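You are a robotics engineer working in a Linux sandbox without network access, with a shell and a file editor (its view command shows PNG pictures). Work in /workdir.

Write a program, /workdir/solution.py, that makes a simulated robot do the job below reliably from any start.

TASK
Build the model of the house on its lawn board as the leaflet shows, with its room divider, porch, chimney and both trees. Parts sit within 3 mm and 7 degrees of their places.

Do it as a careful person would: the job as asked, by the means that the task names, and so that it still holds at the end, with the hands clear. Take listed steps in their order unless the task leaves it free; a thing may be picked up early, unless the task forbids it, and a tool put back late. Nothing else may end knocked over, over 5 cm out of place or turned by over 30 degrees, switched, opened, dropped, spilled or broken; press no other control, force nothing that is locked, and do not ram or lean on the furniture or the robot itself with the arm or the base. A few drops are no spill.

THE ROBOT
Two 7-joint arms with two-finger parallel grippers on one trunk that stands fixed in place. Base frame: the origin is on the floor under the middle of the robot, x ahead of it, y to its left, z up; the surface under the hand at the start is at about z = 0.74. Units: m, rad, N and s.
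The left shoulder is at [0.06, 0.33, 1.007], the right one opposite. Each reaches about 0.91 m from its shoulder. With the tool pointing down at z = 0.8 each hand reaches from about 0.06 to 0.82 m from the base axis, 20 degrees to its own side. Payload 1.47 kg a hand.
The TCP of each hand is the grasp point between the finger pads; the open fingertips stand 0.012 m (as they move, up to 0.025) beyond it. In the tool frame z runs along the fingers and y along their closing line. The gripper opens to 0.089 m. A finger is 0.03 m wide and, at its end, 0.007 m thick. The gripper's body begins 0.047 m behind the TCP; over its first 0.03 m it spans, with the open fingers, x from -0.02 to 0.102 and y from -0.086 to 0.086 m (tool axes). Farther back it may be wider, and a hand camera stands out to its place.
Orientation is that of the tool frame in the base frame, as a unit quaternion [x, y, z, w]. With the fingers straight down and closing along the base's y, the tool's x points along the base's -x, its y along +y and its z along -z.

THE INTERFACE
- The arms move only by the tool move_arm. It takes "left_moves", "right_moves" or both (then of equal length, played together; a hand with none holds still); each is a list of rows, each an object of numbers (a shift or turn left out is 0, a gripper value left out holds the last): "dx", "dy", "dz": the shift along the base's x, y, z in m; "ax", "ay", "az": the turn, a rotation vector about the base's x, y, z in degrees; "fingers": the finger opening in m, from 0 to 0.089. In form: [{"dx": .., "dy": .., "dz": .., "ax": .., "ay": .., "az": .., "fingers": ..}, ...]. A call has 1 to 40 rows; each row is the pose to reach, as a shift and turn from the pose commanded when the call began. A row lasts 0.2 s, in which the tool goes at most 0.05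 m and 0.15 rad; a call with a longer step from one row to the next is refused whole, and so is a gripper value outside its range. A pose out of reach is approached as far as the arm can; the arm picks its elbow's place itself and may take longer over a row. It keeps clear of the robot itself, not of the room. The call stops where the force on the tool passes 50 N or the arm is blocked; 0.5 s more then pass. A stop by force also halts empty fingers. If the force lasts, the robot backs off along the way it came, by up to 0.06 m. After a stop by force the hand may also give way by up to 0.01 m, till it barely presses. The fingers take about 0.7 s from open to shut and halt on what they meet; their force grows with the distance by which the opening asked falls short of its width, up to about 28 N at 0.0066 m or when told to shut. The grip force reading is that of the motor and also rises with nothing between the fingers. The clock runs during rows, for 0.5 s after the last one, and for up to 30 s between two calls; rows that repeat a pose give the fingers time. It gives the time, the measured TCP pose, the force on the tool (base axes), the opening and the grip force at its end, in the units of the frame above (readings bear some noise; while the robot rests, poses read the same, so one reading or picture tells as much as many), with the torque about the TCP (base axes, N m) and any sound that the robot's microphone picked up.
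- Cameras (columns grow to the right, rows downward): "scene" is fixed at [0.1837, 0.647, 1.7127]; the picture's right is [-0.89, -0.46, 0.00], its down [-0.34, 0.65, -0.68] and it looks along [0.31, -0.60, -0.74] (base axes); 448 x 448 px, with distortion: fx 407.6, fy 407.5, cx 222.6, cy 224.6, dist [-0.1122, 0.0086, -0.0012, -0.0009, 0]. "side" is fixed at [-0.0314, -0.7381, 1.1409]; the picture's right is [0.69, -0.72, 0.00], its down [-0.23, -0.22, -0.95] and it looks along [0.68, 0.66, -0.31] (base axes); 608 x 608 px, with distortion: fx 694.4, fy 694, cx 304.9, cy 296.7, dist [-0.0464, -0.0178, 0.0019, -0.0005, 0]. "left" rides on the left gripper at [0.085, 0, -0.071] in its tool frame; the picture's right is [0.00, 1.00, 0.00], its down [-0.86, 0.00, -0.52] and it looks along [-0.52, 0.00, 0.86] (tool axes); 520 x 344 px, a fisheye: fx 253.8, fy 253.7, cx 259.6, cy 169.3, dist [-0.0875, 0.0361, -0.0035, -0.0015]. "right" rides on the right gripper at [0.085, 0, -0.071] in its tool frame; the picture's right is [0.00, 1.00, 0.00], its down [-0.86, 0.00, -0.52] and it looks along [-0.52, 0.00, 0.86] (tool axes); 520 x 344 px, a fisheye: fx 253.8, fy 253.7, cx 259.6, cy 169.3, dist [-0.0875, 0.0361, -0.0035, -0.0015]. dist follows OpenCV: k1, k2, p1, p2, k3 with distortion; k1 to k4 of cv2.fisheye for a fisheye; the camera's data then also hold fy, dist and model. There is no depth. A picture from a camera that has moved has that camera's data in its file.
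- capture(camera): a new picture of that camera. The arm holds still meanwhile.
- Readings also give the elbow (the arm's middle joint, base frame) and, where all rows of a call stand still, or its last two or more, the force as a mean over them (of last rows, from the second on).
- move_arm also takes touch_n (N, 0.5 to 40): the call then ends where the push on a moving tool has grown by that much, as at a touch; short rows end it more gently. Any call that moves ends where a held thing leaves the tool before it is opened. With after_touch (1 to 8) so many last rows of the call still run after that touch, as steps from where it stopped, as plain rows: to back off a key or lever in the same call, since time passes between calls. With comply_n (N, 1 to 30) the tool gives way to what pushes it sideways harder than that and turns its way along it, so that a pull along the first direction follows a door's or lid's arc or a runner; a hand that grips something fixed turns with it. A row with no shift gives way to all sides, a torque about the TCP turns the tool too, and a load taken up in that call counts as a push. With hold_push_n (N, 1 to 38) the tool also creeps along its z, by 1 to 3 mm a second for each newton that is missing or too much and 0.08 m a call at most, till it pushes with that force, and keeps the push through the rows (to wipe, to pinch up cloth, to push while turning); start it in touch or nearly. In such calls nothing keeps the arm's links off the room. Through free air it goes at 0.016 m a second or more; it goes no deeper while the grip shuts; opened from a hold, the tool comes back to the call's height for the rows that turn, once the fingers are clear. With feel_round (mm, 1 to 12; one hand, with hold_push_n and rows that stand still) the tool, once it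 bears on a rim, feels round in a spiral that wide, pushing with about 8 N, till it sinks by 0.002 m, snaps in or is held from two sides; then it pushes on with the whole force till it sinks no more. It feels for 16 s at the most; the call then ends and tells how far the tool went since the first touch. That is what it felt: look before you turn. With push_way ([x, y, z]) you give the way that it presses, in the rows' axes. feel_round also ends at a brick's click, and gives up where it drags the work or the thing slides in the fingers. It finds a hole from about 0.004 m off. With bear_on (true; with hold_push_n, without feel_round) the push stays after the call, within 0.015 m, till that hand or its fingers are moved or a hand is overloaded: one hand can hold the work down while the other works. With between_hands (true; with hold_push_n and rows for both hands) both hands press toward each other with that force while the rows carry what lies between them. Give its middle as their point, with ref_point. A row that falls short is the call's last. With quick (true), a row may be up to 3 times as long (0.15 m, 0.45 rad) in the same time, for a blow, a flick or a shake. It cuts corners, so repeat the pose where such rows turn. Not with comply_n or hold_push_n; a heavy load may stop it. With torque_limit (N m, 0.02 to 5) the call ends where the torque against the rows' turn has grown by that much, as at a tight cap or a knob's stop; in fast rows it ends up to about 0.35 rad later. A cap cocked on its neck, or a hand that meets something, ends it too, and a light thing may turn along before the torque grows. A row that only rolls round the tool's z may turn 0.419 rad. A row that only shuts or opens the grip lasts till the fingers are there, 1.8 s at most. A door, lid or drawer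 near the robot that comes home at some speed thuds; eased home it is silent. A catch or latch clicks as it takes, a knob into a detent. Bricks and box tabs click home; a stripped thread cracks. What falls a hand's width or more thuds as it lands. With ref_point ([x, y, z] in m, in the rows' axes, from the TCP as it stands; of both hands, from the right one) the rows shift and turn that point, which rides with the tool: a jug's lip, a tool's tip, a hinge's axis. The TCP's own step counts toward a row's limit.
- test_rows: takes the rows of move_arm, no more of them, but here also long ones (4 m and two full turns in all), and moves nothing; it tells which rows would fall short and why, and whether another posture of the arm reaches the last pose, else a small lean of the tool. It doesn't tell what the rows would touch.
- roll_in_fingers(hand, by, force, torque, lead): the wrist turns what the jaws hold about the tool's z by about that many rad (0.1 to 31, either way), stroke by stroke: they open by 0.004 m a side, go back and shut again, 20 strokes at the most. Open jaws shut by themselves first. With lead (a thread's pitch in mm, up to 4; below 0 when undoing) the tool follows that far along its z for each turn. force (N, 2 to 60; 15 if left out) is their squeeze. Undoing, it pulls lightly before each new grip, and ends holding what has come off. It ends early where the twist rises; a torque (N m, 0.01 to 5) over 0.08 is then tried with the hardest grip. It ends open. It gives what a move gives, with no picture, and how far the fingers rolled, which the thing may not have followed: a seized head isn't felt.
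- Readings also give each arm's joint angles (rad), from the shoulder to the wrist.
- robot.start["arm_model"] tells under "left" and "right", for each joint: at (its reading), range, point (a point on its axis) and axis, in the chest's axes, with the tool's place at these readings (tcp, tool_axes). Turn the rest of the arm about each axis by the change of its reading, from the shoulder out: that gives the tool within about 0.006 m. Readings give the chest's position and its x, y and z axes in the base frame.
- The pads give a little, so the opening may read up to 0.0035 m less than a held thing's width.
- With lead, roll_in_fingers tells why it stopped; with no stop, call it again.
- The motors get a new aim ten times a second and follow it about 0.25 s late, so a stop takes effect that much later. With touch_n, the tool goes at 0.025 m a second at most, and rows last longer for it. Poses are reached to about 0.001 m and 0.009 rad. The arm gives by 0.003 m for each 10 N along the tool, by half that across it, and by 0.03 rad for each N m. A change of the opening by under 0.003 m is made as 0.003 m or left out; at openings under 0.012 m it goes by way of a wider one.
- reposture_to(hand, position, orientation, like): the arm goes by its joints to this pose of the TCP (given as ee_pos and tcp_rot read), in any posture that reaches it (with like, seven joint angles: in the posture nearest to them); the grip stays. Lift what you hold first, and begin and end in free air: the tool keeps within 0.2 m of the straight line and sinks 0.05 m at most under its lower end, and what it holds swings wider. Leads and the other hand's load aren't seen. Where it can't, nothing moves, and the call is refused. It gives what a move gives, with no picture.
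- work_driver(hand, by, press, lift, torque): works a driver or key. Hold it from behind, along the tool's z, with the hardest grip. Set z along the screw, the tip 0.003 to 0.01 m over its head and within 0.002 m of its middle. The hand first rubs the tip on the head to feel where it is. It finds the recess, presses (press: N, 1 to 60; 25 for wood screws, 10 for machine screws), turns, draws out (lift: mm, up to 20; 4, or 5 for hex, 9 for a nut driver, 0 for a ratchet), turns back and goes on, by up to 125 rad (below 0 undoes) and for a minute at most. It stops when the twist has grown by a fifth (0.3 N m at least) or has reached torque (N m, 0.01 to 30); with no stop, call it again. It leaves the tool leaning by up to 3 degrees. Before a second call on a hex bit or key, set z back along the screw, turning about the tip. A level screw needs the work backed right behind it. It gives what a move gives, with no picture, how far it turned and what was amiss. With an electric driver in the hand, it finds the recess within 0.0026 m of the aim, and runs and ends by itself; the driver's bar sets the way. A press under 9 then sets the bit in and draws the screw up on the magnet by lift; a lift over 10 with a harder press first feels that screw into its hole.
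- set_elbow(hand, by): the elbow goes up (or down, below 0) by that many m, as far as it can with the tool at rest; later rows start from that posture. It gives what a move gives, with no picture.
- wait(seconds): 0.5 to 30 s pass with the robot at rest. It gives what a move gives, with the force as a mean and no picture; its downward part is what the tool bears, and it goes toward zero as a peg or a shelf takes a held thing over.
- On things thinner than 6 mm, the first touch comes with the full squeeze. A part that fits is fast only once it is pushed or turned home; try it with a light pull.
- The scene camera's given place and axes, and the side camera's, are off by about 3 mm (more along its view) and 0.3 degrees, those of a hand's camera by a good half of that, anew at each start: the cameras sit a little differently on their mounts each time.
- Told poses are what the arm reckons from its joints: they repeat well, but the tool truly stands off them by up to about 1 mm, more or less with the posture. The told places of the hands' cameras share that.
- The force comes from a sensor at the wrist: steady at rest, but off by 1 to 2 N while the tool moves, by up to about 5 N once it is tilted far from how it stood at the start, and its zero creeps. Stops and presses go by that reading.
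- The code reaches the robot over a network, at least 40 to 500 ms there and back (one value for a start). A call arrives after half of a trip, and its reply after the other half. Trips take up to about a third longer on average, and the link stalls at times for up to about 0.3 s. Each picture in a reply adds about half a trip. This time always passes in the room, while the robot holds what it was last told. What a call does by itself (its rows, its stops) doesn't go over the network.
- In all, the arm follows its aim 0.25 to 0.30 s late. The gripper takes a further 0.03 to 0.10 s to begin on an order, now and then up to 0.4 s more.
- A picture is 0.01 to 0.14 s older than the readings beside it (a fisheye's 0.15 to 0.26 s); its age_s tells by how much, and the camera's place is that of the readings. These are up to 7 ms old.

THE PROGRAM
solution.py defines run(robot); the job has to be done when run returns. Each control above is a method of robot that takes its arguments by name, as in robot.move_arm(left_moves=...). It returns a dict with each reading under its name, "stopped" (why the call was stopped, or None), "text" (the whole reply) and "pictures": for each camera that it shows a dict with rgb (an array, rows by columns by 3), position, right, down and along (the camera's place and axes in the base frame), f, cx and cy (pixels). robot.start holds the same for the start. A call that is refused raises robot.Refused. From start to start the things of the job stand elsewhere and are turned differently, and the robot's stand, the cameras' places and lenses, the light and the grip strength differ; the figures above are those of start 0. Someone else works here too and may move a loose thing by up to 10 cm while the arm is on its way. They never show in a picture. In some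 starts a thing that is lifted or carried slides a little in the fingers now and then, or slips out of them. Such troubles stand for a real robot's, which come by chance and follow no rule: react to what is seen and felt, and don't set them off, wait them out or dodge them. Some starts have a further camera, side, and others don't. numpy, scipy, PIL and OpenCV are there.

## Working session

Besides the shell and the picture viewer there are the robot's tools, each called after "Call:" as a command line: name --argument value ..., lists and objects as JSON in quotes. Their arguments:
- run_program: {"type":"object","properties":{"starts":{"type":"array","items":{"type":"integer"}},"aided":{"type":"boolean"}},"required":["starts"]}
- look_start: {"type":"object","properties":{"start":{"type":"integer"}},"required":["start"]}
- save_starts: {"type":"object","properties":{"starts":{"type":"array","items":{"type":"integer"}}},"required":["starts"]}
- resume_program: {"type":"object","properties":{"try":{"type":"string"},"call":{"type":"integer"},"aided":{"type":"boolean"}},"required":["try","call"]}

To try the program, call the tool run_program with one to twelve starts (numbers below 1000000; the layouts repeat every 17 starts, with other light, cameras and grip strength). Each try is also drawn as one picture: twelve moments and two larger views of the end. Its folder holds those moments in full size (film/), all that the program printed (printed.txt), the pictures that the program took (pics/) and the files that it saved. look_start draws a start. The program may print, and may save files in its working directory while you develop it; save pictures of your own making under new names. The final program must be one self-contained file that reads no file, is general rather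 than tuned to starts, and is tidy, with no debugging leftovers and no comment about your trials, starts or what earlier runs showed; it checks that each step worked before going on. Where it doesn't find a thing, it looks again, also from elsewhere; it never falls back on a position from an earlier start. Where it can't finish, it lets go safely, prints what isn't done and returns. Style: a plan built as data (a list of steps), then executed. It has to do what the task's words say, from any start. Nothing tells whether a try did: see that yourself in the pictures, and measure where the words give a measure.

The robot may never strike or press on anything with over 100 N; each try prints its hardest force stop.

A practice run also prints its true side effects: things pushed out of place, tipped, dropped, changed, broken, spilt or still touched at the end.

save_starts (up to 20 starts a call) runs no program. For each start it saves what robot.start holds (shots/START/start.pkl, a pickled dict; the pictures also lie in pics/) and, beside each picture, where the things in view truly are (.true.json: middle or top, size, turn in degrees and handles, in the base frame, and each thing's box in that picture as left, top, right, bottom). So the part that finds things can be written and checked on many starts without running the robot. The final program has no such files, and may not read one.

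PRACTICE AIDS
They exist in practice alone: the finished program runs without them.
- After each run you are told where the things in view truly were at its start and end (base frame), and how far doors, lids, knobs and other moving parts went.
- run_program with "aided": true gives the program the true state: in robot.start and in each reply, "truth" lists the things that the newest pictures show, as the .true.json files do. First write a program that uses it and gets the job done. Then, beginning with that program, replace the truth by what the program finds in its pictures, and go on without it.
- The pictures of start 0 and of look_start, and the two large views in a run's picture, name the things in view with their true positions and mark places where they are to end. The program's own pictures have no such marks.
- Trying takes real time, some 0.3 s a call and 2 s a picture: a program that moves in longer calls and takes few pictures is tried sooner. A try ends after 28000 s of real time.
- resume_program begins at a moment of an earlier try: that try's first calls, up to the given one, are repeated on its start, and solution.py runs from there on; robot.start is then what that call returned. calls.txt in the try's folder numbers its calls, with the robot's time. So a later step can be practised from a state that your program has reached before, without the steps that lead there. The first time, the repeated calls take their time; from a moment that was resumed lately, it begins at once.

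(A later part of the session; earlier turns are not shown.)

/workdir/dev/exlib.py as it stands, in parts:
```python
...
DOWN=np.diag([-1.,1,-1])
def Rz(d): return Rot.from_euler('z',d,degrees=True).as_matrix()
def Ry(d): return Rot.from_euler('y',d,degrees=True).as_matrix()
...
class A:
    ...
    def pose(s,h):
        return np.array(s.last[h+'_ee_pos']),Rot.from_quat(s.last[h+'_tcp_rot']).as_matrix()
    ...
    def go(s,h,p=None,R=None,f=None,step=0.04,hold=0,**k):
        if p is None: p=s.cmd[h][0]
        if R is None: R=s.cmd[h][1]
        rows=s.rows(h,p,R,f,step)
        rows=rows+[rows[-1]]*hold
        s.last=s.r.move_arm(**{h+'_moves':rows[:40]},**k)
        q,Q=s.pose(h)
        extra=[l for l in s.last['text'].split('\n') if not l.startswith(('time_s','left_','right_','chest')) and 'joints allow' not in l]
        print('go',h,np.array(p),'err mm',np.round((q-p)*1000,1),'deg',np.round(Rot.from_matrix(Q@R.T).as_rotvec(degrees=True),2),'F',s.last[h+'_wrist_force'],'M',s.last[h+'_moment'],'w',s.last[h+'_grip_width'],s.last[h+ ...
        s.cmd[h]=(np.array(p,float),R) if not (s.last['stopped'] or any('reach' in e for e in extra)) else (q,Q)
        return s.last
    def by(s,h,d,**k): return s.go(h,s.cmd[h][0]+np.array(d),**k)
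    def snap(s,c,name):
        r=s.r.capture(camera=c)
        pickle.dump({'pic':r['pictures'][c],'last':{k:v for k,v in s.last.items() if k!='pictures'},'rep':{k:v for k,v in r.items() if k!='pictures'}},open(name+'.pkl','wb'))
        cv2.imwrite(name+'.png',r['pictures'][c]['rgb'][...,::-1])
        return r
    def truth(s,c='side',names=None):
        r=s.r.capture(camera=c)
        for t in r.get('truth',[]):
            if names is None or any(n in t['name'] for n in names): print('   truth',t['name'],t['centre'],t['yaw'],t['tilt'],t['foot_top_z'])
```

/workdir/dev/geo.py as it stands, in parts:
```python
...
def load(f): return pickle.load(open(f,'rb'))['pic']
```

```bash
cd /workdir; cat runs/003_start0/printed.txt
```

```text
go right [ 0.5 -0.1  1. ] err mm [0.  0.8 0.4] deg [0. 0. 0.] F [-0.4, 0.2, -0.1] M [-0.02, -0.05, 0.01] w 0.0887 0.0 None t 1.9 []
small steps
go right [ 0.5002 -0.1     1.    ] err mm [-0.2  0.   0.3] deg [ 0.11  0.   -0.11] F [-0.2, 0.0, -0.1] M [0.0, -0.03, 0.0] w 0.0887 0.0 None t 2.8 []
go right [ 0.5004 -0.1     1.    ] err mm [-0.3  0.   0.3] deg [ 0.11  0.   -0.11] F [-0.1, -0.1, -0.1] M [0.02, -0.01, 0.0] w 0.0887 0.0 None t 3.8 []
go right [ 0.5006 -0.1     1.    ] err mm [0.3 0.7 0.2] deg [0. 0. 0.] F [-0.3, 0.0, -0.1] M [0.0, -0.04, 0.0] w 0.0887 0.0 None t 4.7 []
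go right [ 0.5008 -0.1     1.    ] err mm [0.1 0.6 0. ] deg [ 0.11  0.   -0.11] F [-0.3, -0.1, -0.1] M [0.02, -0.04, 0.0] w 0.0887 0.0 None t 5.7 []
go right [ 0.501 -0.1    1.   ] err mm [0.  0.6 0.1] deg [ 0.11  0.   -0.11] F [-0.2, -0.1, 0.0] M [0.01, -0.03, 0.0] w 0.0887 0.1 None t 6.6 []
go right [ 0.5008 -0.1     1.    ] err mm [0.2 0.6 0.1] deg [ 0.11  0.   -0.11] F [-0.3, -0.2, -0.1] M [0.03, -0.04, 0.0] w 0.0887 0.0 None t 7.6 []
go right [ 0.5006 -0.1     1.    ] err mm [0.4 0.6 0.1] deg [ 0.11  0.   -0.11] F [-0.2, -0.2, -0.1] M [0.03, -0.03, 0.0] w 0.0887 0.0 None t 8.5 []
go right [ 0.5004 -0.1     1.    ] err mm [0.6 0.6 0.1] deg [ 0.11  0.   -0.11] F [-0.2, -0.2, -0.2] M [0.02, -0.03, 0.0] w 0.0887 0.1 None t 9.5 []
go right [ 0.5002 -0.1     1.    ] err mm [-0.2 -0.2  0. ] deg [ 0.11  0.   -0.11] F [-0.2, -0.3, -0.1] M [0.04, -0.02, 0.0] w 0.0887 0.2 None t 10.4 []
go right [ 0.5 -0.1  1. ] err mm [ 0.  -0.1  0.1] deg [ 0.11  0.   -0.11] F [-0.3, -0.4, -0.1] M [0.07, -0.04, 0.01] w 0.0887 0.0 None t 11.3 []
go right [ 0.5    -0.0998  1.    ] err mm [ 0.  -0.3  0.1] deg [ 0.11  0.   -0.11] F [-0.3, -0.3, -0.1] M [0.05, -0.05, 0.0] w 0.0887 0.1 None t 12.3 []
go right [ 0.5    -0.0996  1.    ] err mm [ 0.  -0.5  0.1] deg [ 0.11  0.   -0.11] F [-0.3, -0.3, -0.2] M [0.04, -0.04, 0.0] w 0.0887 0.0 None t 13.2 []
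go right [ 0.5    -0.0994  1.    ] err mm [ 0.  -0.7  0.1] deg [ 0.11  0.   -0.11] F [-0.2, -0.2, -0.1] M [0.03, -0.03, 0.0] w 0.0887 0.1 None t 14.2 []
go right [ 0.5    -0.0992  1.    ] err mm [-0.6  0.3  0.2] deg [ 0.11  0.   -0.11] F [-0.2, -0.2, 0.0] M [0.03, -0.03, 0.0] w 0.0887 0.1 None t 15.1 []
go right [ 0.5    -0.0994  1.    ] err mm [-0.5  0.4  0.2] deg [ 0.11  0.   -0.11] F [-0.3, -0.2, 0.0] M [0.03, -0.04, 0.0] w 0.0887 0.1 None t 16.1 []
go right [ 0.5    -0.0996  1.    ] err mm [ 0.  -0.4  0.1] deg [ 0.11  0.   -0.11] F [-0.2, -0.1, 0.0] M [0.01, -0.02, 0.0] w 0.0887 0.0 None t 17.0 []
go right [ 0.5    -0.0998  1.    ] err mm [ 0.  -0.1  0.1] deg [ 0.11  0.   -0.11] F [-0.3, -0.1, -0.1] M [0.02, -0.04, 0.0] w 0.0887 0.0 None t 17.9 []
go right [ 0.5 -0.1  1. ] err mm [0.  0.1 0.1] deg [ 0.11  0.   -0.11] F [-0.3, -0.1, 0.1] M [0.02, -0.04, 0.0] w 0.0887 0.1 None t 18.8 []
go right [ 0.5 -0.1  1. ] err mm [0.  0.1 0.1] deg [ 0.11  0.   -0.21] F [-0.3, -0.1, 0.0] M [0.0, -0.04, 0.0] w 0.0887 0.0 None t 19.8 []
go right [ 0.5 -0.1  1. ] err mm [0.  0.1 0.1] deg [0.11 0.   0.26] F [0.0, 0.1, 0.0] M [-0.01, 0.0, 0.01] w 0.0887 0.1 None t 20.8 []
go right [ 0.5 -0.1  1. ] err mm [-0.1  0.1  0.1] deg [0.11 0.   0.16] F [-0.1, 0.1, -0.1] M [-0.01, -0.02, 0.0] w 0.0887 0.0 None t 21.7 []
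go right [ 0.5 -0.1  1. ] err mm [-0.1  0.1  0.1] deg [0.11 0.   0.06] F [-0.1, 0.0, 0.0] M [-0.01, -0.01, 0.0] w 0.0887 0.0 None t 22.6 []
go right [ 0.5 -0.1  1. ] err mm [0.  0.1 0.1] deg [ 0.11  0.   -0.04] F [-0.2, -0.1, 0.0] M [0.01, -0.02, 0.0] w 0.0887 0.1 None t 23.6 []
go right [ 0.5 -0.1  1. ] err mm [-0.1  0.1  0. ] deg [0.11 0.   0.06] F [-0.1, -0.1, 0.1] M [0.01, -0.01, 0.0] w 0.0887 0.0 None t 24.5 []
go right [ 0.5 -0.1  1. ] err mm [0.  0.1 0.1] deg [0.11 0.   0.16] F [-0.2, 0.0, 0.0] M [0.0, -0.03, 0.0] w 0.0887 0.1 None t 25.5 []
go right [ 0.5 -0.1  1. ] err mm [-0.1  0.1  0.1] deg [0.11 0.   0.26] F [-0.1, 0.0, 0.0] M [-0.01, -0.01, 0.0] w 0.0887 0.1 None t 26.5 []
go right [ 0.5 -0.1  1. ] err mm [-0.1  0.1  0.1] deg [0.11 0.   0.36] F [-0.1, 0.0, 0.0] M [-0.01, -0.01, 0.0] w 0.0887 0.1 None t 27.4 []
go right [ 0.5 -0.1  1. ] err mm [0.  0.1 0. ] deg [ 0.11  0.   -0.11] F [0.0, -0.1, 0.1] M [0.01, 0.01, 0.0] w 0.0887 0.0 None t 28.4 []
go right [0.63 0.   0.9 ] err mm [0.4 0.1 0.8] deg [0.   0.   0.11] F [0.0, 0.1, 0.0] M [-0.02, 0.0, 0.0] w 0.0887 0.0 None t 30.9 []
tip
go right [0.63  0.    0.795] err mm [ 0.2  0.2 -0.4] deg [0.   0.11 0.11] F [-0.2, -0.2, 0.1] M [0.04, -0.03, 0.0] w 0.0887 0.1 None t 33.7 []
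go right [0.63 0.   0.76] err mm [ 0.4  0.3 12.8] deg [0.11 0.   0.11] F [0.0, -0.3, 1.1] M [0.04, 0.02, 0.01] w 0.0887 0.6 stopped in row 14 (right hand): the force on the tool changed by as much as was asked; the commanded pose now lies on the row's line, as far along as the tool got t 37.1 ["stopped in row 14 (right hand): the force on the tool changed by as much as was asked; the commanded pose now lies on the row's line, as far along as the tool got"]
   at [0.6304, 0.0003, 0.7728]
go right [0.6304 0.0003 0.7828] err mm [-0.5 -0.4 -0.1] deg [0. 0. 0.] F [0.0, 0.0, 0.1] M [-0.01, 0.0, 0.0] w 0.0887 0.1 None t 38.1 []
go right [0.63  0.    0.795] err mm [-0.2 -0.2  0.2] deg [0.   0.   0.11] F [0.0, -0.1, 0.0] M [0.0, 0.0, 0.0] w 0.08 0.1 None t 40.0 []
go right [0.63 0.   0.76] err mm [-0.1  0.  16.5] deg [0.11 0.   0.11] F [0.1, 0.2, 0.7] M [0.01, -0.02, 0.0] w 0.08 0.3 stopped in row 12 (right hand): the force on the tool changed by as much as was asked; the commanded pose now lies on the row's line, as far along as the tool got t 43.1 ["stopped in row 12 (right hand): the force on the tool changed by as much as was asked; the commanded pose now lies on the row's line, as far along as the tool got"]
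   at [0.6299, 0.0, 0.7765]
go right [0.6299 0.     0.7865] err mm [-0.4 -0.3 -0.3] deg [-0.11 -0.   -0.  ] F [0.0, 0.0, 0.2] M [-0.01, 0.0, 0.0] w 0.08 0.1 None t 44.0 []
go right [0.63  0.    0.795] err mm [-0.4 -0.5  0.1] deg [0.   0.   0.11] F [-0.1, 0.0, 0.1] M [0.0, -0.01, 0.0] w 0.06 0.0 None t 45.9 []
go right [0.63 0.   0.76] err mm [ 0.   0.1 22. ] deg [0.11 0.11 0.11] F [-0.1, -0.1, 0.6] M [0.01, -0.01, 0.0] w 0.06 0.0 stopped in row 9 (right hand): the force on the tool changed by as much as was asked; the commanded pose now lies on the row's line, as far along as the tool got t 48.5 ["stopped in row 9 (right hand): the force on the tool changed by as much as was asked; the commanded pose now lies on the row's line, as far along as the tool got"]
   at [0.63, 0.0001, 0.782]
go right [0.63   0.0001 0.792 ] err mm [-0.3 -0.5 -0.4] deg [-0.11 -0.11  0.  ] F [-0.2, -0.2, -0.1] M [0.03, -0.03, 0.0] w 0.06 0.1 None t 49.4 []
go right [0.63  0.    0.795] err mm [-0.2 -0.2 -0.2] deg [-0.34 -0.23 -0.23] F [-0.1, -0.1, -0.1] M [0.01, -0.01, 0.0] w 0.0401 0.2 None t 51.2 []
go right [0.63 0.   0.76] err mm [-0.4 -0.1 25.2] deg [-0.34 -0.11 -0.23] F [0.1, -0.4, 1.0] M [-0.01, 0.02, 0.0] w 0.0401 0.1 stopped in row 7 (right hand): the force on the tool changed by as much as was asked; the commanded pose now lies on the row's line, as far along as the tool got t 53.4 ["stopped in row 7 (right hand): the force on the tool changed by as much as was asked; the commanded pose now lies on the row's line, as far along as the tool got"]
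   at [0.6296, -0.0001, 0.7852]
go right [ 0.6296 -0.0001  0.7952] err mm [ 0.2 -0.4  0. ] deg [-0.   -0.11  0.11] F [0.5, -0.1, -0.1] M [0.01, 0.08, 0.01] w 0.0401 0.1 None t 54.4 []
go right [0.63  0.    0.795] err mm [-0.2 -0.4  0.3] deg [ 0.11  0.11 -0.23] F [-0.1, 0.1, 0.0] M [-0.02, -0.01, 0.0] w 0.0199 0.2 None t 56.2 []
go right [0.63 0.   0.76] err mm [ 0.8 -0.2 26. ] deg [ 0.11  0.   -0.23] F [0.1, 0.1, 0.7] M [-0.02, 0.0, 0.0] w 0.0199 0.1 stopped in row 6 (right hand): the force on the tool changed by as much as was asked; the commanded pose now lies on the row's line, as far along as the tool got t 58.2 ["stopped in row 6 (right hand): the force on the tool changed by as much as was asked; the commanded pose now lies on the row's line, as far along as the tool got"]
   at [0.6308, -0.0002, 0.786]
go right [ 0.6308 -0.0002  0.796 ] err mm [-0.5 -0.2  0. ] deg [0. 0. 0.] F [0.1, 0.1, -0.2] M [-0.02, 0.03, 0.0] w 0.0199 0.0 None t 59.1 []
go right [0.63  0.    0.795] err mm [-0.2  0.5 -0.1] deg [0.11 0.   0.34] F [0.0, 0.1, 0.0] M [-0.01, 0.0, 0.0] w 0.008 0.0 None t 60.9 []
go right [0.63 0.   0.76] err mm [-0.3  0.1 25.8] deg [0.   0.   0.34] F [0.3, -0.2, 0.7] M [0.01, -0.01, -0.01] w 0.008 0.0 stopped in row 7 (right hand): the force on the tool changed by as much as was asked; the commanded pose now lies on the row's line, as far along as the tool got t 63.0 ["stopped in row 7 (right hand): the force on the tool changed by as much as was asked; the commanded pose now lies on the row's line, as far along as the tool got"]
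   at [0.6297, 0.0001, 0.7858]
go right [0.6297 0.0001 0.7958] err mm [-0.4  0.1 -0.6] deg [ 0.11  0.   -0.  ] F [-0.2, 0.0, 0.0] M [-0.01, -0.03, 0.0] w 0.008 0.2 None t 63.9 []
go right [0.63  0.    0.795] err mm [-0.2 -0.3  0.4] deg [ 0.11  0.   -0.23] F [-0.1, 0.2, -0.1] M [-0.03, -0.01, 0.0] w 0.0 22.6 None t 65.8 []
go right [0.63 0.   0.76] err mm [-0.6 -0.4 25.1] deg [ 0.    0.11 -0.23] F [-0.5, -0.3, 0.7] M [0.03, -0.04, 0.0] w 0.0 21.7 stopped in row 7 (right hand): the force on the tool changed by as much as was asked; the commanded pose now lies on the row's line, as far along as the tool got t 67.9 ["stopped in row 7 (right hand): the force on the tool changed by as much as was asked; the commanded pose now lies on the row's line, as far along as the tool got"]
   at [0.6294, -0.0004, 0.7851]
go right [ 0.6294 -0.0004  0.7951] err mm [0.8 0.6 0.5] deg [ 0.11 -0.11 -0.  ] F [-0.2, 0.0, 0.0] M [0.0, -0.02, 0.0] w 0.0 23.1 None t 68.9 []
push board
go right [0.65 0.   0.9 ] err mm [ -4.1  -0.8 -22.9] deg [-0.   -0.11 -0.23] F [-0.5, -0.2, 0.1] M [0.01, -0.08, -0.01] w 0.0 22.3 None t 70.6 ['right hand out of reach, approached as far as the arm can: row 3 (row 3: joint 1 at its end (1 is at the shoulder); short by 0.024 m and 0.0 rad)']
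go right [ 0.65 -0.17  0.85] err mm [-0.1  0.8 -0.5] deg [-0.   -0.11  0.11] F [-0.6, 0.5, 0.3] M [-0.06, -0.08, 0.0] w 0.0 23.3 None t 72.3 []
go right [ 0.65  -0.17   0.772] err mm [ 0.2  0.2 -0.3] deg [ 0.11 -0.12  0.11] F [-0.2, 0.0, -0.2] M [0.0, -0.03, 0.01] w 0.0 23.1 None t 73.9 []
go right [ 0.65  -0.145  0.772] err mm [  0.8 -10.8  -0.2] deg [-0.34 -0.11 -0.  ] F [-0.2, 0.0, 0.2] M [-0.01, -0.02, 0.0] w 0.0 22.7 stopped in row 13 (right hand): the force on the tool changed by as much as was asked; the commanded pose now lies on the row's line, as far along as the tool got t 77.2 ["stopped in row 13 (right hand): the force on the tool changed by as much as was asked; the commanded pose now lies on the row's line, as far along as the tool got"]
go right [ 0.6508 -0.1658  0.7718] err mm [-1.1  0.7 -0.4] deg [ 0.11 -0.    0.  ] F [-0.3, -0.2, 0.2] M [0.02, -0.05, 0.0] w 0.0 22.4 None t 78.1 []
go right [ 0.6508 -0.1658  0.9718] err mm [-1.3  0.5  0.7] deg [ 0.34 -0.12  0.  ] F [-0.5, -0.1, 0.2] M [0.0, -0.06, -0.01] w 0.0 22.7 None t 80.0 []
   truth lawn board [0.63, 0.009, 0.75] -90.0 0 [0.74, 0.76]
go right [ 0.45 -0.3   1.05] err mm [-0.7  0.2 -0.3] deg [ 0.46 -0.12  0.  ] F [-0.3, 0.0, 0.3] M [0.0, -0.03, 0.0] w 0.0887 0.0 None t 82.4 []
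go left [0.5 0.3 1. ] err mm [-0.6  1.4 -0.2] deg [0.23 0.11 0.34] F [0.4, -0.1, -0.4] M [0.01, 0.06, 0.0] w 0.0 22.9 None t 85.1 []
go left [0.53  0.3   0.772] err mm [-0.6  1.2  0.8] deg [0.11 0.23 0.11] F [0.1, 0.4, 0.2] M [-0.05, 0.02, -0.01] w 0.0 22.4 None t 87.1 []
go left [0.565 0.3   0.772] err mm [-0.2  0.6  0.1] deg [0.11 0.11 0.11] F [0.0, 0.2, 0.0] M [-0.04, 0.0, 0.0] w 0.0 22.7 None t 91.4 []
go left [0.555 0.3   0.772] err mm [-0.7  0.6 -0.2] deg [0.11 0.   0.11] F [0.0, 0.1, 0.0] M [-0.02, 0.01, 0.0] w 0.0 22.5 None t 92.4 []
go left [0.555 0.3   0.972] err mm [-0.3  0.1  0.5] deg [ 0.23 -0.11  0.11] F [0.1, 0.0, -0.2] M [-0.02, 0.0, 0.0] w 0.0 22.9 None t 94.1 []
   truth room divider [0.603, 0.296, 0.784] -92.0 0 [0.75, 0.818]
   truth doorway wall [0.647, 0.295, 0.788] -92.0 0 [0.75, 0.825]
   truth window wall [0.691, 0.293, 0.788] -92.0 0 [0.75, 0.825]
   truth gable wall [0.735, 0.291, 0.806] -92.0 0 [0.75, 0.861]
   truth gable wall [0.779, 0.289, 0.806] -92.0 0 [0.75, 0.861]
   truth model door [0.482, -0.214, 0.777] -90.0 0 [0.75, 0.803]
   truth porch column [0.482, -0.27, 0.782] -90.0 0 [0.75, 0.814]
   truth porch column [0.482, -0.326, 0.782] -90.0 0 [0.75, 0.814]
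   truth model fir [0.441, -0.135, 0.755] -34.0 101 [0.728, 0.782]
   truth model maple [0.464, -0.421, 0.772] 47.0 0 [0.74, 0.803]
   truth model chimney [0.538, -0.326, 0.818] -90.0 0 [0.75, 0.886]
   truth porch canopy [0.476, 0.026, 0.745] -96.0 0 [0.74, 0.75]
   truth model roof [0.682, -0.34, 0.771] 111.0 0 [0.74, 0.803]
   truth wall holder [0.691, 0.293, 0.749] -92.0 0 [0.74, 0.758]
   truth small parts holder [0.51, -0.27, 0.749] -90.0 0 [0.74, 0.758]
   truth lawn board [0.63, 0.009, 0.75] -90.0 0 [0.74, 0.76]
```

```bash
cd /workdir; cat > dev/kin.py <<'E'
import numpy as np
from scipy.spatial.transform import Rotation as Rot
def rotm(w):
    t=np.linalg.norm(w)
    if t<1e-12: return np.eye(3)
    k=np.asarray(w)/t;K=np.array([[0,-k[2],k[1]],[k[2],0,-k[0]],[-k[1],k[0],0]])
    return np.eye(3)+np.sin(t)*K+(1-np.cos(t))*K@K
class Kin:
    def __init__(s,start,h):
        m=start['arm_model'][h];C=np.array(start['chest axes']).T;c=np.array(start['chest position'])
        s.at=np.array(m['at']);s.lim=np.array(m['range'])
        s.pt=np.array(m['point'])@C.T+c;s.ax=np.array(m['axis'])@C.T;s.ax/=np.linalg.norm(s.ax,axis=1)[:,None]
        s.p=C@m['tcp']+c;s.R=C@np.array(m['tool_axes']).T
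    def fk(s,q):
        R=np.eye(3);t=np.zeros(3);P=[];A=[]
        for i in range(7):
            P.append(R@s.pt[i]+t);A.append(R@s.ax[i])
            r=rotm(s.ax[i]*(q[i]-s.at[i]))
            t=t+R@(s.pt[i]-r@s.pt[i]);R=R@r
        return R@s.p+t,R@s.R,np.array(P),np.array(A)
    def ik(s,p,R,q,it=30):
        q=np.array(q,float)
        for _ in range(it):
            a,B,P,A=s.fk(q)
            e=np.r_[p-a,0.3*Rot.from_matrix(R@B.T).as_rotvec()]
            if np.linalg.norm(e)<1e-4: break
            J=np.r_[np.cross(A,a-P).T,0.3*A.T]
            d=J.T@np.linalg.solve(J@J.T+1e-4*np.eye(6),e)
            q=np.clip(q+d*min(1,0.4/abs(d).max()),s.lim[:,0],s.lim[:,1])
        return q,np.linalg.norm(e)
E
cat > dev/t2.py <<'E'
import sys;sys.path.insert(0,'dev')
from kin import *
import pickle
np.set_printoptions(precision=4,suppress=True,linewidth=200)
for st in (0,5):
  d=pickle.load(open(f'shots/{st}/start.pkl','rb'))
  for h in ('left','right'):
    k=Kin(d,h)
    p,R,P,A=k.fk(np.zeros(7));print(h,p,R.ravel());print(np.c_[P,A])
for s in range(17):
    d=pickle.load(open(f'shots/{s}/start.pkl','rb'));print(s,d['left_joint angles'],d['right_joint angles'])
d=pickle.load(open('shots/0/start.pkl','rb'));k=Kin(d,'right')
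q=k.at.copy();p0,R0,_,_=k.fk(q)
for a in np.linspace(0,1,30): q,e=k.ik(p0+(np.array([0.55,-0.2,1.05])-p0)*a,R0,q)
print(q,'vs [2.183, -0.569, -1.56, 1.653, -0.569, 1.51, -2.473]')
import glob
for f in sorted(glob.glob('runs/002_start0/*.pkl')):
    l=pickle.load(open(f,'rb'))['last']
    p,R,P,A=k.fk(l['right_joint angles']);print(f[16:],l['right_joint angles'],np.round((p-l['right_ee_pos'])*1000,1),l['right_elbow'])
E
python3 dev/t2.py
```

```text
left [-0.0407  0.3301  1.8892] [-1.     -0.0006  0.0002  0.0006 -1.     -0.      0.0002 -0.      1.    ]
[[ 0.0602  0.33    1.0069  0.      0.     -1.    ]
 [ 0.0602  0.33    1.0069  0.0004  1.      0.    ]
 [ 0.0603  0.3299  1.2999 -0.      0.     -1.    ]
 [ 0.1127  0.33    1.2999  0.0004  1.      0.    ]
 [ 0.0352  0.33    1.6424 -0.0001 -0.     -1.    ]
 [ 0.0352  0.33    1.6424  0.0005  1.      0.0001]
 [-0.0408  0.33    1.7394 -0.0002  0.     -1.    ]]
right [-0.041  -0.33    1.8892] [-1.     -0.0004  0.      0.0004 -1.      0.      0.      0.      1.    ]
[[ 0.06   -0.33    1.0069  0.      0.      1.    ]
 [ 0.06   -0.33    1.0069  0.0004  1.      0.    ]
 [ 0.06   -0.33    1.2999 -0.0001  0.      1.    ]
 [ 0.1125 -0.3301  1.2999  0.0004  1.     -0.    ]
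 [ 0.0349 -0.3301  1.6424 -0.0001 -0.      1.    ]
 [ 0.0349 -0.3301  1.6424  0.0004  1.      0.    ]
 [-0.041  -0.33    1.7394  0.      0.      1.    ]]
left [-0.0408  0.33    1.8895] [-1.      0.     -0.     -0.     -1.     -0.0001 -0.     -0.0001  1.    ]
[[ 0.0601  0.3301  1.0071  0.      0.     -1.    ]
 [ 0.0601  0.3301  1.0071  0.0001  1.      0.    ]
 [ 0.0601  0.3301  1.3     0.0001 -0.     -1.    ]
 [ 0.1126  0.3301  1.3002 -0.      1.      0.    ]
 [ 0.0351  0.3301  1.6427  0.0001  0.     -1.    ]
 [ 0.0351  0.3301  1.6427 -0.      1.      0.    ]
 [-0.0409  0.33    1.7397  0.      0.0001 -1.    ]]
right [-0.0409 -0.3299  1.8895] [-1.     -0.0003  0.      0.0003 -1.      0.      0.      0.      1.    ]
[[ 0.0601 -0.3299  1.0071  0.      0.      1.    ]
 [ 0.0601 -0.3299  1.0071  0.      1.      0.    ]
 [ 0.0601 -0.3299  1.3001 -0.      0.      1.    ]
 [ 0.1126 -0.33    1.3001  0.0001  1.      0.    ]
 [ 0.0351 -0.3299  1.6427  0.     -0.      1.    ]
 [ 0.0351 -0.3299  1.6427  0.0003  1.      0.    ]
 [-0.0409 -0.3299  1.7397  0.      0.      1.    ]]
0 [-0.414, 0.133, -0.229, 1.735, 0.03, 1.279, 2.491] [1.595, -0.761, -0.983, 2.089, -0.611, 1.543, -2.354]
1 [-0.979, -0.267, 0.127, 2.014, 0.033, 1.395, 2.278] [1.484, -0.414, -0.871, 1.997, -0.318, 1.426, -2.438]
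2 [0.689, -0.19, -0.23, 2.182, -0.049, 1.145, -2.66] [1.457, -0.482, -0.866, 2.087, -0.368, 1.393, -2.421]
3 [-0.604, 0.138, -0.056, 1.792, 0.009, 1.21, 2.478] [1.417, -0.499, -0.864, 2.175, -0.384, 1.325, -2.426]
4 [-0.616, 0.138, -0.054, 1.787, 0.009, 1.216, 2.468] [1.429, -0.457, -0.862, 2.124, -0.349, 1.342, -2.438]
5 [1.051, -0.555, -0.574, 2.101, -0.291, 1.524, -2.581] [0.796, -0.154, -0.284, 1.976, -0.044, 1.312, -2.616]
6 [0.702, -0.136, 0.017, 1.838, 0.002, 1.442, -2.424] [-1.019, -0.616, 0.838, 2.265, 0.452, 1.342, 2.745]
7 [-0.935, -0.267, 0.141, 2.133, 0.038, 1.272, 2.332] [1.454, -0.298, -0.878, 2.04, -0.237, 1.302, -2.478]
8 [0.686, -0.213, -0.237, 2.189, -0.054, 1.161, -2.667] [1.806, -0.529, -1.196, 2.047, -0.504, 1.337, -2.351]
9 [-0.12, 0.145, -0.482, 1.745, 0.072, 1.267, 2.522] [1.335, -0.679, -0.745, 2.115, -0.442, 1.562, -2.426]
10 [-0.958, -0.286, 0.351, 2.018, 0.098, 1.395, 2.505] [1.381, -0.517, -1.183, 2.121, -0.501, 1.272, -2.731]
11 [0.672, -0.325, -0.271, 2.197, -0.089, 1.258, -2.7] [1.395, -0.553, -0.787, 2.026, -0.38, 1.529, -2.435]
12 [-0.628, -0.267, 0.066, 2.051, 0.017, 1.358, 2.573] [-1.058, -0.668, 0.77, 2.218, 0.449, 1.452, 2.677]
13 [0.422, 0.059, 0.209, 1.843, -0.014, 1.241, -2.506] [1.251, -0.52, -1.077, 2.093, -0.468, 1.339, -2.794]
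14 [0.693, -0.208, -0.232, 2.143, -0.051, 1.199, -2.66] [0.939, -0.173, -0.429, 2.047, -0.075, 1.253, -2.601]
15 [1.665, -0.443, -1.232, 2.068, -0.442, 1.26, -2.531] [1.307, -0.349, -1.063, 2.087, -0.321, 1.244, -2.765]
16 [1.635, -0.468, -1.223, 2.108, -0.466, 1.239, -2.529] [1.428, -0.466, -0.881, 2.182, -0.372, 1.29, -2.431]
[ 2.1794 -0.5797 -1.5471  1.6585 -0.5808  1.5093 -2.4642] vs [2.183, -0.569, -1.56, 1.653, -0.569, 1.51, -2.473]
board_near.pkl [2.995, -1.354, -1.761, 1.215, -1.297, 1.478, -2.107] [-0.  -0.3  0.2] [0.3529, -0.321, 1.0599]
board_near2.pkl [2.852, -1.319, -1.744, 1.534, -1.314, 1.41, -1.937] [0.6 0.1 0.3] [0.3491, -0.3619, 1.0709]
board_top.pkl [3.058, -1.096, -1.595, 1.031, -1.131, 1.796, -2.147] [ 0.3 -0.6  0.2] [0.325, -0.299, 1.1403]
board_top_l.pkl [3.058, -1.108, -1.597, 1.026, -1.129, 1.794, -2.154] [ 0.   0.  -0.4] [0.3259, -0.2998, 1.137]
board_top_r.pkl [3.06, -1.107, -1.597, 1.021, -1.129, 1.796, -2.155] [ 0.4 -0.4 -0.5] [0.326, -0.299, 1.1371]
canopy.pkl [2.8, -1.29, -1.696, 1.817, -1.328, 1.384, -1.705] [-0.1  0.5  0.7] [0.344, -0.376, 1.0819]
door.pkl [1.908, -1.262, -1.367, 2.361, -1.211, 1.487, -1.998] [-0.1  0.  -0.6] [0.1998, -0.5729, 1.106]
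fir.pkl [2.211, -1.251, -1.518, 2.267, -1.286, 1.408, -1.822] [ 0.4 -0.4 -0.1] [0.2679, -0.5209, 1.102]
holder.pkl [1.646, -1.3, -1.183, 2.327, -1.108, 1.655, -2.239] [-0.3 -0.4 -0.2] [0.129, -0.6031, 1.104]
leaf_all.pkl [2.485, -0.733, -1.862, 1.485, -0.99, 1.1, -2.419] [-0.  -0.9  0.1] [0.255, -0.417, 1.215]
leaf_b0.pkl [2.281, -1.29, -1.52, 1.48, -1.56, 1.29, -2.477] [-0.2  0.4 -0.3] [0.283, -0.509, 1.0909]
leaf_b1.pkl [2.531, -1.265, -1.553, 1.393, -1.583, 1.339, -2.321] [-0.4  0.4 -0.2] [0.3192, -0.447, 1.096]
leaf_b2.pkl [2.855, -1.251, -1.63, 1.178, -1.599, 1.367, -2.225] [-0.2 -0.5 -0.5] [0.3431, -0.3589, 1.096]
leaf_t0.pkl [3.058, -1.183, -1.574, 0.799, -1.58, 1.504, -2.419] [ 0.4 -1.2  0.2] [0.335, -0.3001, 1.1181]
leaf_t1.pkl [2.697, -1.166, -1.511, 1.087, -1.513, 1.468, -2.468] [-0.1  0.3 -0.1] [0.3249, -0.3981, 1.1252]
leaf_t2.pkl [2.429, -1.182, -1.468, 1.196, -1.459, 1.428, -2.609] [-0.3 -1.  -1.1] [0.298, -0.4661, 1.1229]
rack0.pkl [1.721, -1.127, -1.084, 1.838, -0.99, 1.869, -2.522] [ 0.  -0.4  0.1] [0.144, -0.5741, 1.1551]
rack1.pkl [1.723, -1.127, -1.084, 1.838, -0.99, 1.869, -2.522] [0.2 0.5 0.1] [0.144, -0.5741, 1.1551]
rack2.pkl [1.723, -1.127, -1.084, 1.838, -0.99, 1.869, -2.522] [0.1 0.5 0.1] [0.144, -0.5741, 1.1551]
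rack3.pkl [1.721, -1.127, -1.084, 1.838, -0.99, 1.869, -2.522] [ 0.1 -0.3  0.1] [0.144, -0.5741, 1.1551]
roof.pkl [2.351, -1.176, -1.536, 1.286, -1.204, 1.705, -2.606] [ 0.2 -0.5  0.3] [0.287, -0.4849, 1.1212]
```

```bash
cd /workdir; cat >> dev/exlib.py <<'E'
def rotm(w):
    return Rot.from_rotvec(w).as_matrix()
class Kin:
    def __init__(s,start,h):
        m=start['arm_model'][h];C=np.array(start['chest axes']).T;c=np.array(start['chest position'])
        s.at=np.array(m['at']);s.lim=np.array(m['range']);s.sg=1 if h=='right' else -1
        s.pt=np.array(m['point'])@C.T+c;s.ax=np.array(m['axis'])@C.T;s.ax/=np.linalg.norm(s.ax,axis=1)[:,None]
        s.p=C@m['tcp']+c;s.R=C@np.array(m['tool_axes']).T
    def fk(s,q):
        R=np.eye(3);t=np.zeros(3);P=[];A=[]
        for i in range(7):
            P.append(R@s.pt[i]+t);A.append(R@s.ax[i])
            r=rotm(s.ax[i]*(q[i]-s.at[i]))
            t=t+R@(s.pt[i]-r@s.pt[i]);R=R@r
        return R@s.p+t,R@s.R,np.array(P),np.array(A)
    def ik(s,p,R,q,it=40):
        q=np.array(q,float)
        for _ in range(it):
            a,B,P,A=s.fk(q)
            e=np.r_[p-a,0.3*Rot.from_matrix(R@B.T).as_rotvec()]
            if np.linalg.norm(e)<1e-4: break
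            J=np.r_[np.cross(A,a-P).T,0.3*A.T]
            d=J.T@np.linalg.solve(J@J.T+1e-4*np.eye(6),e)
            q=np.clip(q+d*min(1,0.4/abs(d).max()),s.lim[:,0],s.lim[:,1])
        return q,np.linalg.norm(e)
    def best(s,p,R):
        az=np.arctan2(p[1]-s.pt[0][1],p[0]-s.pt[0][0])*s.sg
        c=[]
        for j7 in (-2.3,0,2.3):
          for j3 in (0,-0.6,0.6):
            q,e=s.ik(p,R,[az-j3,0.5,j3,1.4,0,1.2,j7])
            c.append((e*1000+q[2]**2+q[4]**2*.3+max(0,abs(q[6])-2.7)*10,list(q),e))
        return min(c)[1:]
def jump(s,h,p,R):
    if not hasattr(s,'kin'): s.kin={x:Kin(s.r.start if 'arm_model' in s.r.start else pickle.load(open('/workdir/shots/0/start.pkl','rb')),x) for x in ('left','right')}
    q,e=s.kin[h].best(np.array(p),R)
    t=s.last['time_s'];q0=s.last[h+'_joint angles']
    s.last=s.r.reposture_to(hand=h,position=[float(x) for x in p],orientation=[float(x) for x in Rot.from_matrix(R).as_quat()],like=[float(x) for x in q])
    P,Q=s.pose(h)
    extra=[l for l in s.last['text'].split('\n') if not l.startswith(('time_s','left_','right_','chest')) and 'joints allow' not in l]
    print('jump',h,np.array(p),'err',np.round((P-p)*1000,1),np.round(Rot.from_matrix(Q@R.T).as_rotvec(degrees=True),2),'q0',q0,'like',np.round(q,2),round(e,4),'got',s.last[h+'_joint angles'],'dt',round(s.last['time_s']-t,1),extra)
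    s.cmd[h]=(np.array(p,float),R)
A.jump=jump
E
sed -i "s/s.last\['stopped'\],'t',s.last\['time_s'\],extra)/'t',s.last['time_s'],[e[:150] for e in extra])/" dev/exlib.py
cat > dev/ex3.py <<'E'
def run(robot):
    a=A(robot)
    Rv=Rz(90)@Ry(-55)@DOWN
    def view(target,dist):
        along=Rv@np.array([-0.5175,0,0.8557])
        return np.array(target)-along*dist-Rv@np.array([0.085,0,-0.071])
    S=np.array([0.45,0.10,1.05])
    a.jump('right',view(S+[0,0,-0.04],0.16),Rv)
    h='left'
    a.jump(h,S,Rz(180)@DOWN); a.snap('right','hand_open')
    a.go(h,f=0.025,hold=3); a.go(h,R=Rz(90)@DOWN); a.snap('right','hand_25')
    a.go(h,f=0.008,hold=3); a.snap('right','hand_8')
    a.go(h,f=0.08,hold=3); a.snap('right','hand_80')
    a.go(h,f=0.025,hold=3)
    c=np.array([0.691,0.293]);n=np.array([np.cos(np.radians(-2)),np.sin(np.radians(-2))])
    R=Rz(88)@DOWN
    for k,(name,top) in enumerate([('divider',0.818),('doorway',0.825),('window',0.825),('gable',0.861)]):
        xy=c+n*0.044*(k-2)
        a.jump(h,[*xy,0.95],R)
        z=top-0.002 if k<3 else top-0.008
        a.go(h,[*xy,z+0.04]);a.snap(h,name+'_above');a.go(h,[*xy,z],step=0.02)
        a.go(h,f=0.0,hold=2)
        if k==0:
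            for i in range(4): a.by(h,[*(-n*0.005),0],hold=1)
            a.truth('side',['divider','holder'])
            for i in range(4): a.by(h,[*(n*0.005),0],hold=1)
            a.truth('side',['divider','holder'])
        for i in range(4): a.by(h,[0,0,0.0025],hold=1)
        a.go(h,[*xy,0.97]); a.snap(h,name+'_held')
        a.jump(h,S+[0,0,0.03 if k==3 else 0],Rz(180)@DOWN); a.snap('right',name+'_face')
        a.go(h,S+[0,0.07,0.03 if k==3 else 0]);a.go(h,R=Rz(90)@DOWN); a.snap('right',name+'_edge')
        a.jump(h,[*xy,0.97],R); a.go(h,[*xy,z+0.012]); a.snap(h,name+'_back')
        a.go(h,[*xy,z-0.003],step=0.002,touch_n=6,hold=1)
        a.go(h,f=0.025,hold=2); a.by(h,[0,0,0.1]); a.truth('side',[name,'wall holder'])
E
cat dev/exlib.py dev/ex3.py > solution.py
```

```text
(no output)
```

Call:
run_program --starts '[0]' --aided true

```text
start 0: the program ran to its end; ended at 159 s after 113 calls; force stops 0; side effects: none; picture: runs/004_start0/film.png
truly, at the start (base frame, m): room divider middle [0.603, 0.296, 0.784], turned -92.0 degrees; doorway wall middle [0.647, 0.295, 0.788], turned -92.0 degrees; window wall middle [0.691, 0.293, 0.788], turned -92.0 degrees; gable wall middle [0.735, 0.291, 0.806], turned -92.0 degrees; gable wall middle [0.779, 0.289, 0.806], turned -92.0 degrees; model door middle [0.482, -0.214, 0.777], turned -90.0 degrees; porch column middle [0.482, -0.27, 0.782], turned -90.0 degrees; porch column middle [0.482, -0.326, 0.782], turned -90.0 degrees; model fir middle [0.441, -0.135, 0.755], turned -34.0 degrees; model maple middle [0.464, -0.421, 0.772], turned 47.0 degrees; model chimney middle [0.538, -0.326, 0.818], turned -90.0 degrees; porch canopy middle [0.476, 0.026, 0.745], turned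 -96.0 degrees; model roof middle [0.682, -0.34, 0.771], turned 111.0 degrees; small parts holder middle [0.51, -0.27, 0.749], turned -90.0 degrees; lawn board middle [0.63, 0.0, 0.75], turned -90.0 degrees
truly, at the end (base frame, m): room divider middle [0.567, 0.298, 0.757], turned -92.0 degrees; doorway wall middle [0.646, 0.294, 0.788], turned -92.0 degrees; window wall middle [0.69, 0.293, 0.788], turned -92.0 degrees; gable wall middle [0.752, 0.29, 0.805], turned -92.0 degrees; gable wall middle [0.79, 0.289, 0.806], turned -92.0 degrees; model door middle [0.482, -0.214, 0.777], turned -90.0 degrees; porch column middle [0.482, -0.27, 0.782], turned -90.0 degrees; porch column middle [0.482, -0.326, 0.782], turned -90.0 degrees; model fir middle [0.441, -0.135, 0.755], turned -34.0 degrees; model maple middle [0.464, -0.421, 0.772], turned 47.0 degrees; model chimney middle [0.538, -0.326, 0.818], turned -90.0 degrees; porch canopy middle [0.476, 0.026, 0.745], turned -96.0 degrees; model roof middle [0.682, -0.34, 0.771], turned 111.0 degrees; wall holder middle [0.69, 0.293, 0.749], turned -92.0 degrees; lawn board middle [0.63, 0.0, 0.75], turned -90.0 degrees; small parts holder middle [0.51, -0.27, 0.749], turned -90.0 degrees
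35  0.2915 0.853 ] err mm [ 7.8 -0.2 20.3] deg [ 0.12 -2.43 -0.03] F [3.9, 1.2, 19.7] M [-0.09, -0.49, 0.02] w 0.0264 3.0 t 129.7 []
go left [0.735  0.2915 0.853 ] err mm [ 7.  -0.2 23.2] deg [-0.04 -2.27 -0.03] F [3.1, 1.5, 22.8] M [0.15, -0.24, 0.0] w 0.0 20.4 t 131.3 []
go left [0.735  0.2915 0.8555] err mm [ 6.5 -0.1 20.8] deg [-0.28 -2.02  0.06] F [2.5, -0.4, 21.2] M [-0.28, -0.24, -0.05] w 0.0 20.5 t 132.4 []
go left [0.735  0.2915 0.858 ] err mm [ 6.  -0.2 18.5] deg [-0.03 -1.78  0.06] F [2.2, 0.5, 17.9] M [-0.08, -0.19, -0.03] w 0.0 20.5 t 133.6 []
go left [0.735  0.2915 0.8605] err mm [ 5.1 -0.3 16.3] deg [-0.03 -1.62  0.06] F [2.0, 1.4, 16.3] M [0.08, -0.15, 0.01] w 0.0 20.3 t 134.7 []
go left [0.735  0.2915 0.863 ] err mm [ 4.3 -0.1 13.9] deg [-0.11 -1.38  0.06] F [1.5, -0.3, 14.0] M [-0.18, -0.13, -0.02] w 0.0 20.5 t 135.9 []
go left [0.735  0.2915 0.97  ] err mm [ 0.1  0.2 -0.5] deg [-0.16  0.    0.06] F [0.2, 0.1, -0.1] M [-0.01, 0.03, 0.0] w 0.0 20.0 t 138.1 []
jump left [0.45 0.1  1.08] err [-0.4 -0.5 -0.3] [-0.11 -0.34  0.  ] q0 [0.087, 0.84, -0.07, 0.803, 0.056, 1.499, -1.569] like [ 0.59 -0.09 -0.06  1.82 -0.    1.41  0.54] 0.0 got [0.531, -0.093, 0.005, 1.822, -0.002, 1.408, 0.536] dt 3.7 []
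go left [0.45 0.17 1.08] err mm [ 0.1 -0.2 -0.5] deg [-0.23 -0.34  0.  ] F [-0.2, 0.3, -0.1] M [-0.04, -0.04, 0.01] w 0.0 20.5 t 143.5 []
go left [0.45 0.17 1.08] err mm [ 0.2  0.  -0.6] deg [-0.24  0.08  0.  ] F [0.1, 0.1, -0.3] M [-0.02, 0.01, 0.0] w 0.0 20.4 t 146.8 []
jump left [0.735  0.2915 0.97  ] err [ 0.   0.2 -0.1] [0.01 0.32 0.06] q0 [0.658, -0.199, -0.241, 1.923, -0.044, 1.412, -1.143] like [ 0.11  0.84 -0.12  0.81  0.09  1.5  -1.58] 0.0 got [0.108, 0.85, -0.117, 0.787, 0.089, 1.513, -1.581] dt 3.3 []
go left [0.735  0.2915 0.865 ] err mm [0.8 0.  0.9] deg [0.   0.16 0.06] F [0.2, 0.2, -0.1] M [-0.03, 0.02, 0.0] w 0.0 20.4 t 152.3 []
go left [0.735  0.2915 0.85  ] err mm [0.6 0.1 0.4] deg [-0.08  0.24  0.06] F [-0.1, 0.3, -0.1] M [-0.04, -0.01, 0.0] w 0.0 20.3 t 155.1 []
go left [0.735  0.2915 0.85  ] err mm [0.5 0.1 0.5] deg [-0.08  0.24  0.06] F [-0.6, 0.4, -0.1] M [-0.06, 0.0, 0.01] w 0.0249 0.1 t 156.8 []
go left [0.735  0.2915 0.95  ] err mm [-0.3  0.1 -0.6] deg [0.   0.   0.06] F [0.2, 0.0, -0.4] M [-0.01, 0.03, 0.01] w 0.0249 0.1 t 159.0 []
   truth gable wall [0.752, 0.29, 0.805] -92.0 21 [0.752, 0.859]
   truth gable wall [0.79, 0.289, 0.806] -92.0 14 [0.751, 0.86]
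   truth wall holder [0.69, 0.293, 0.749] -92.0 0 [0.74, 0.758]
```

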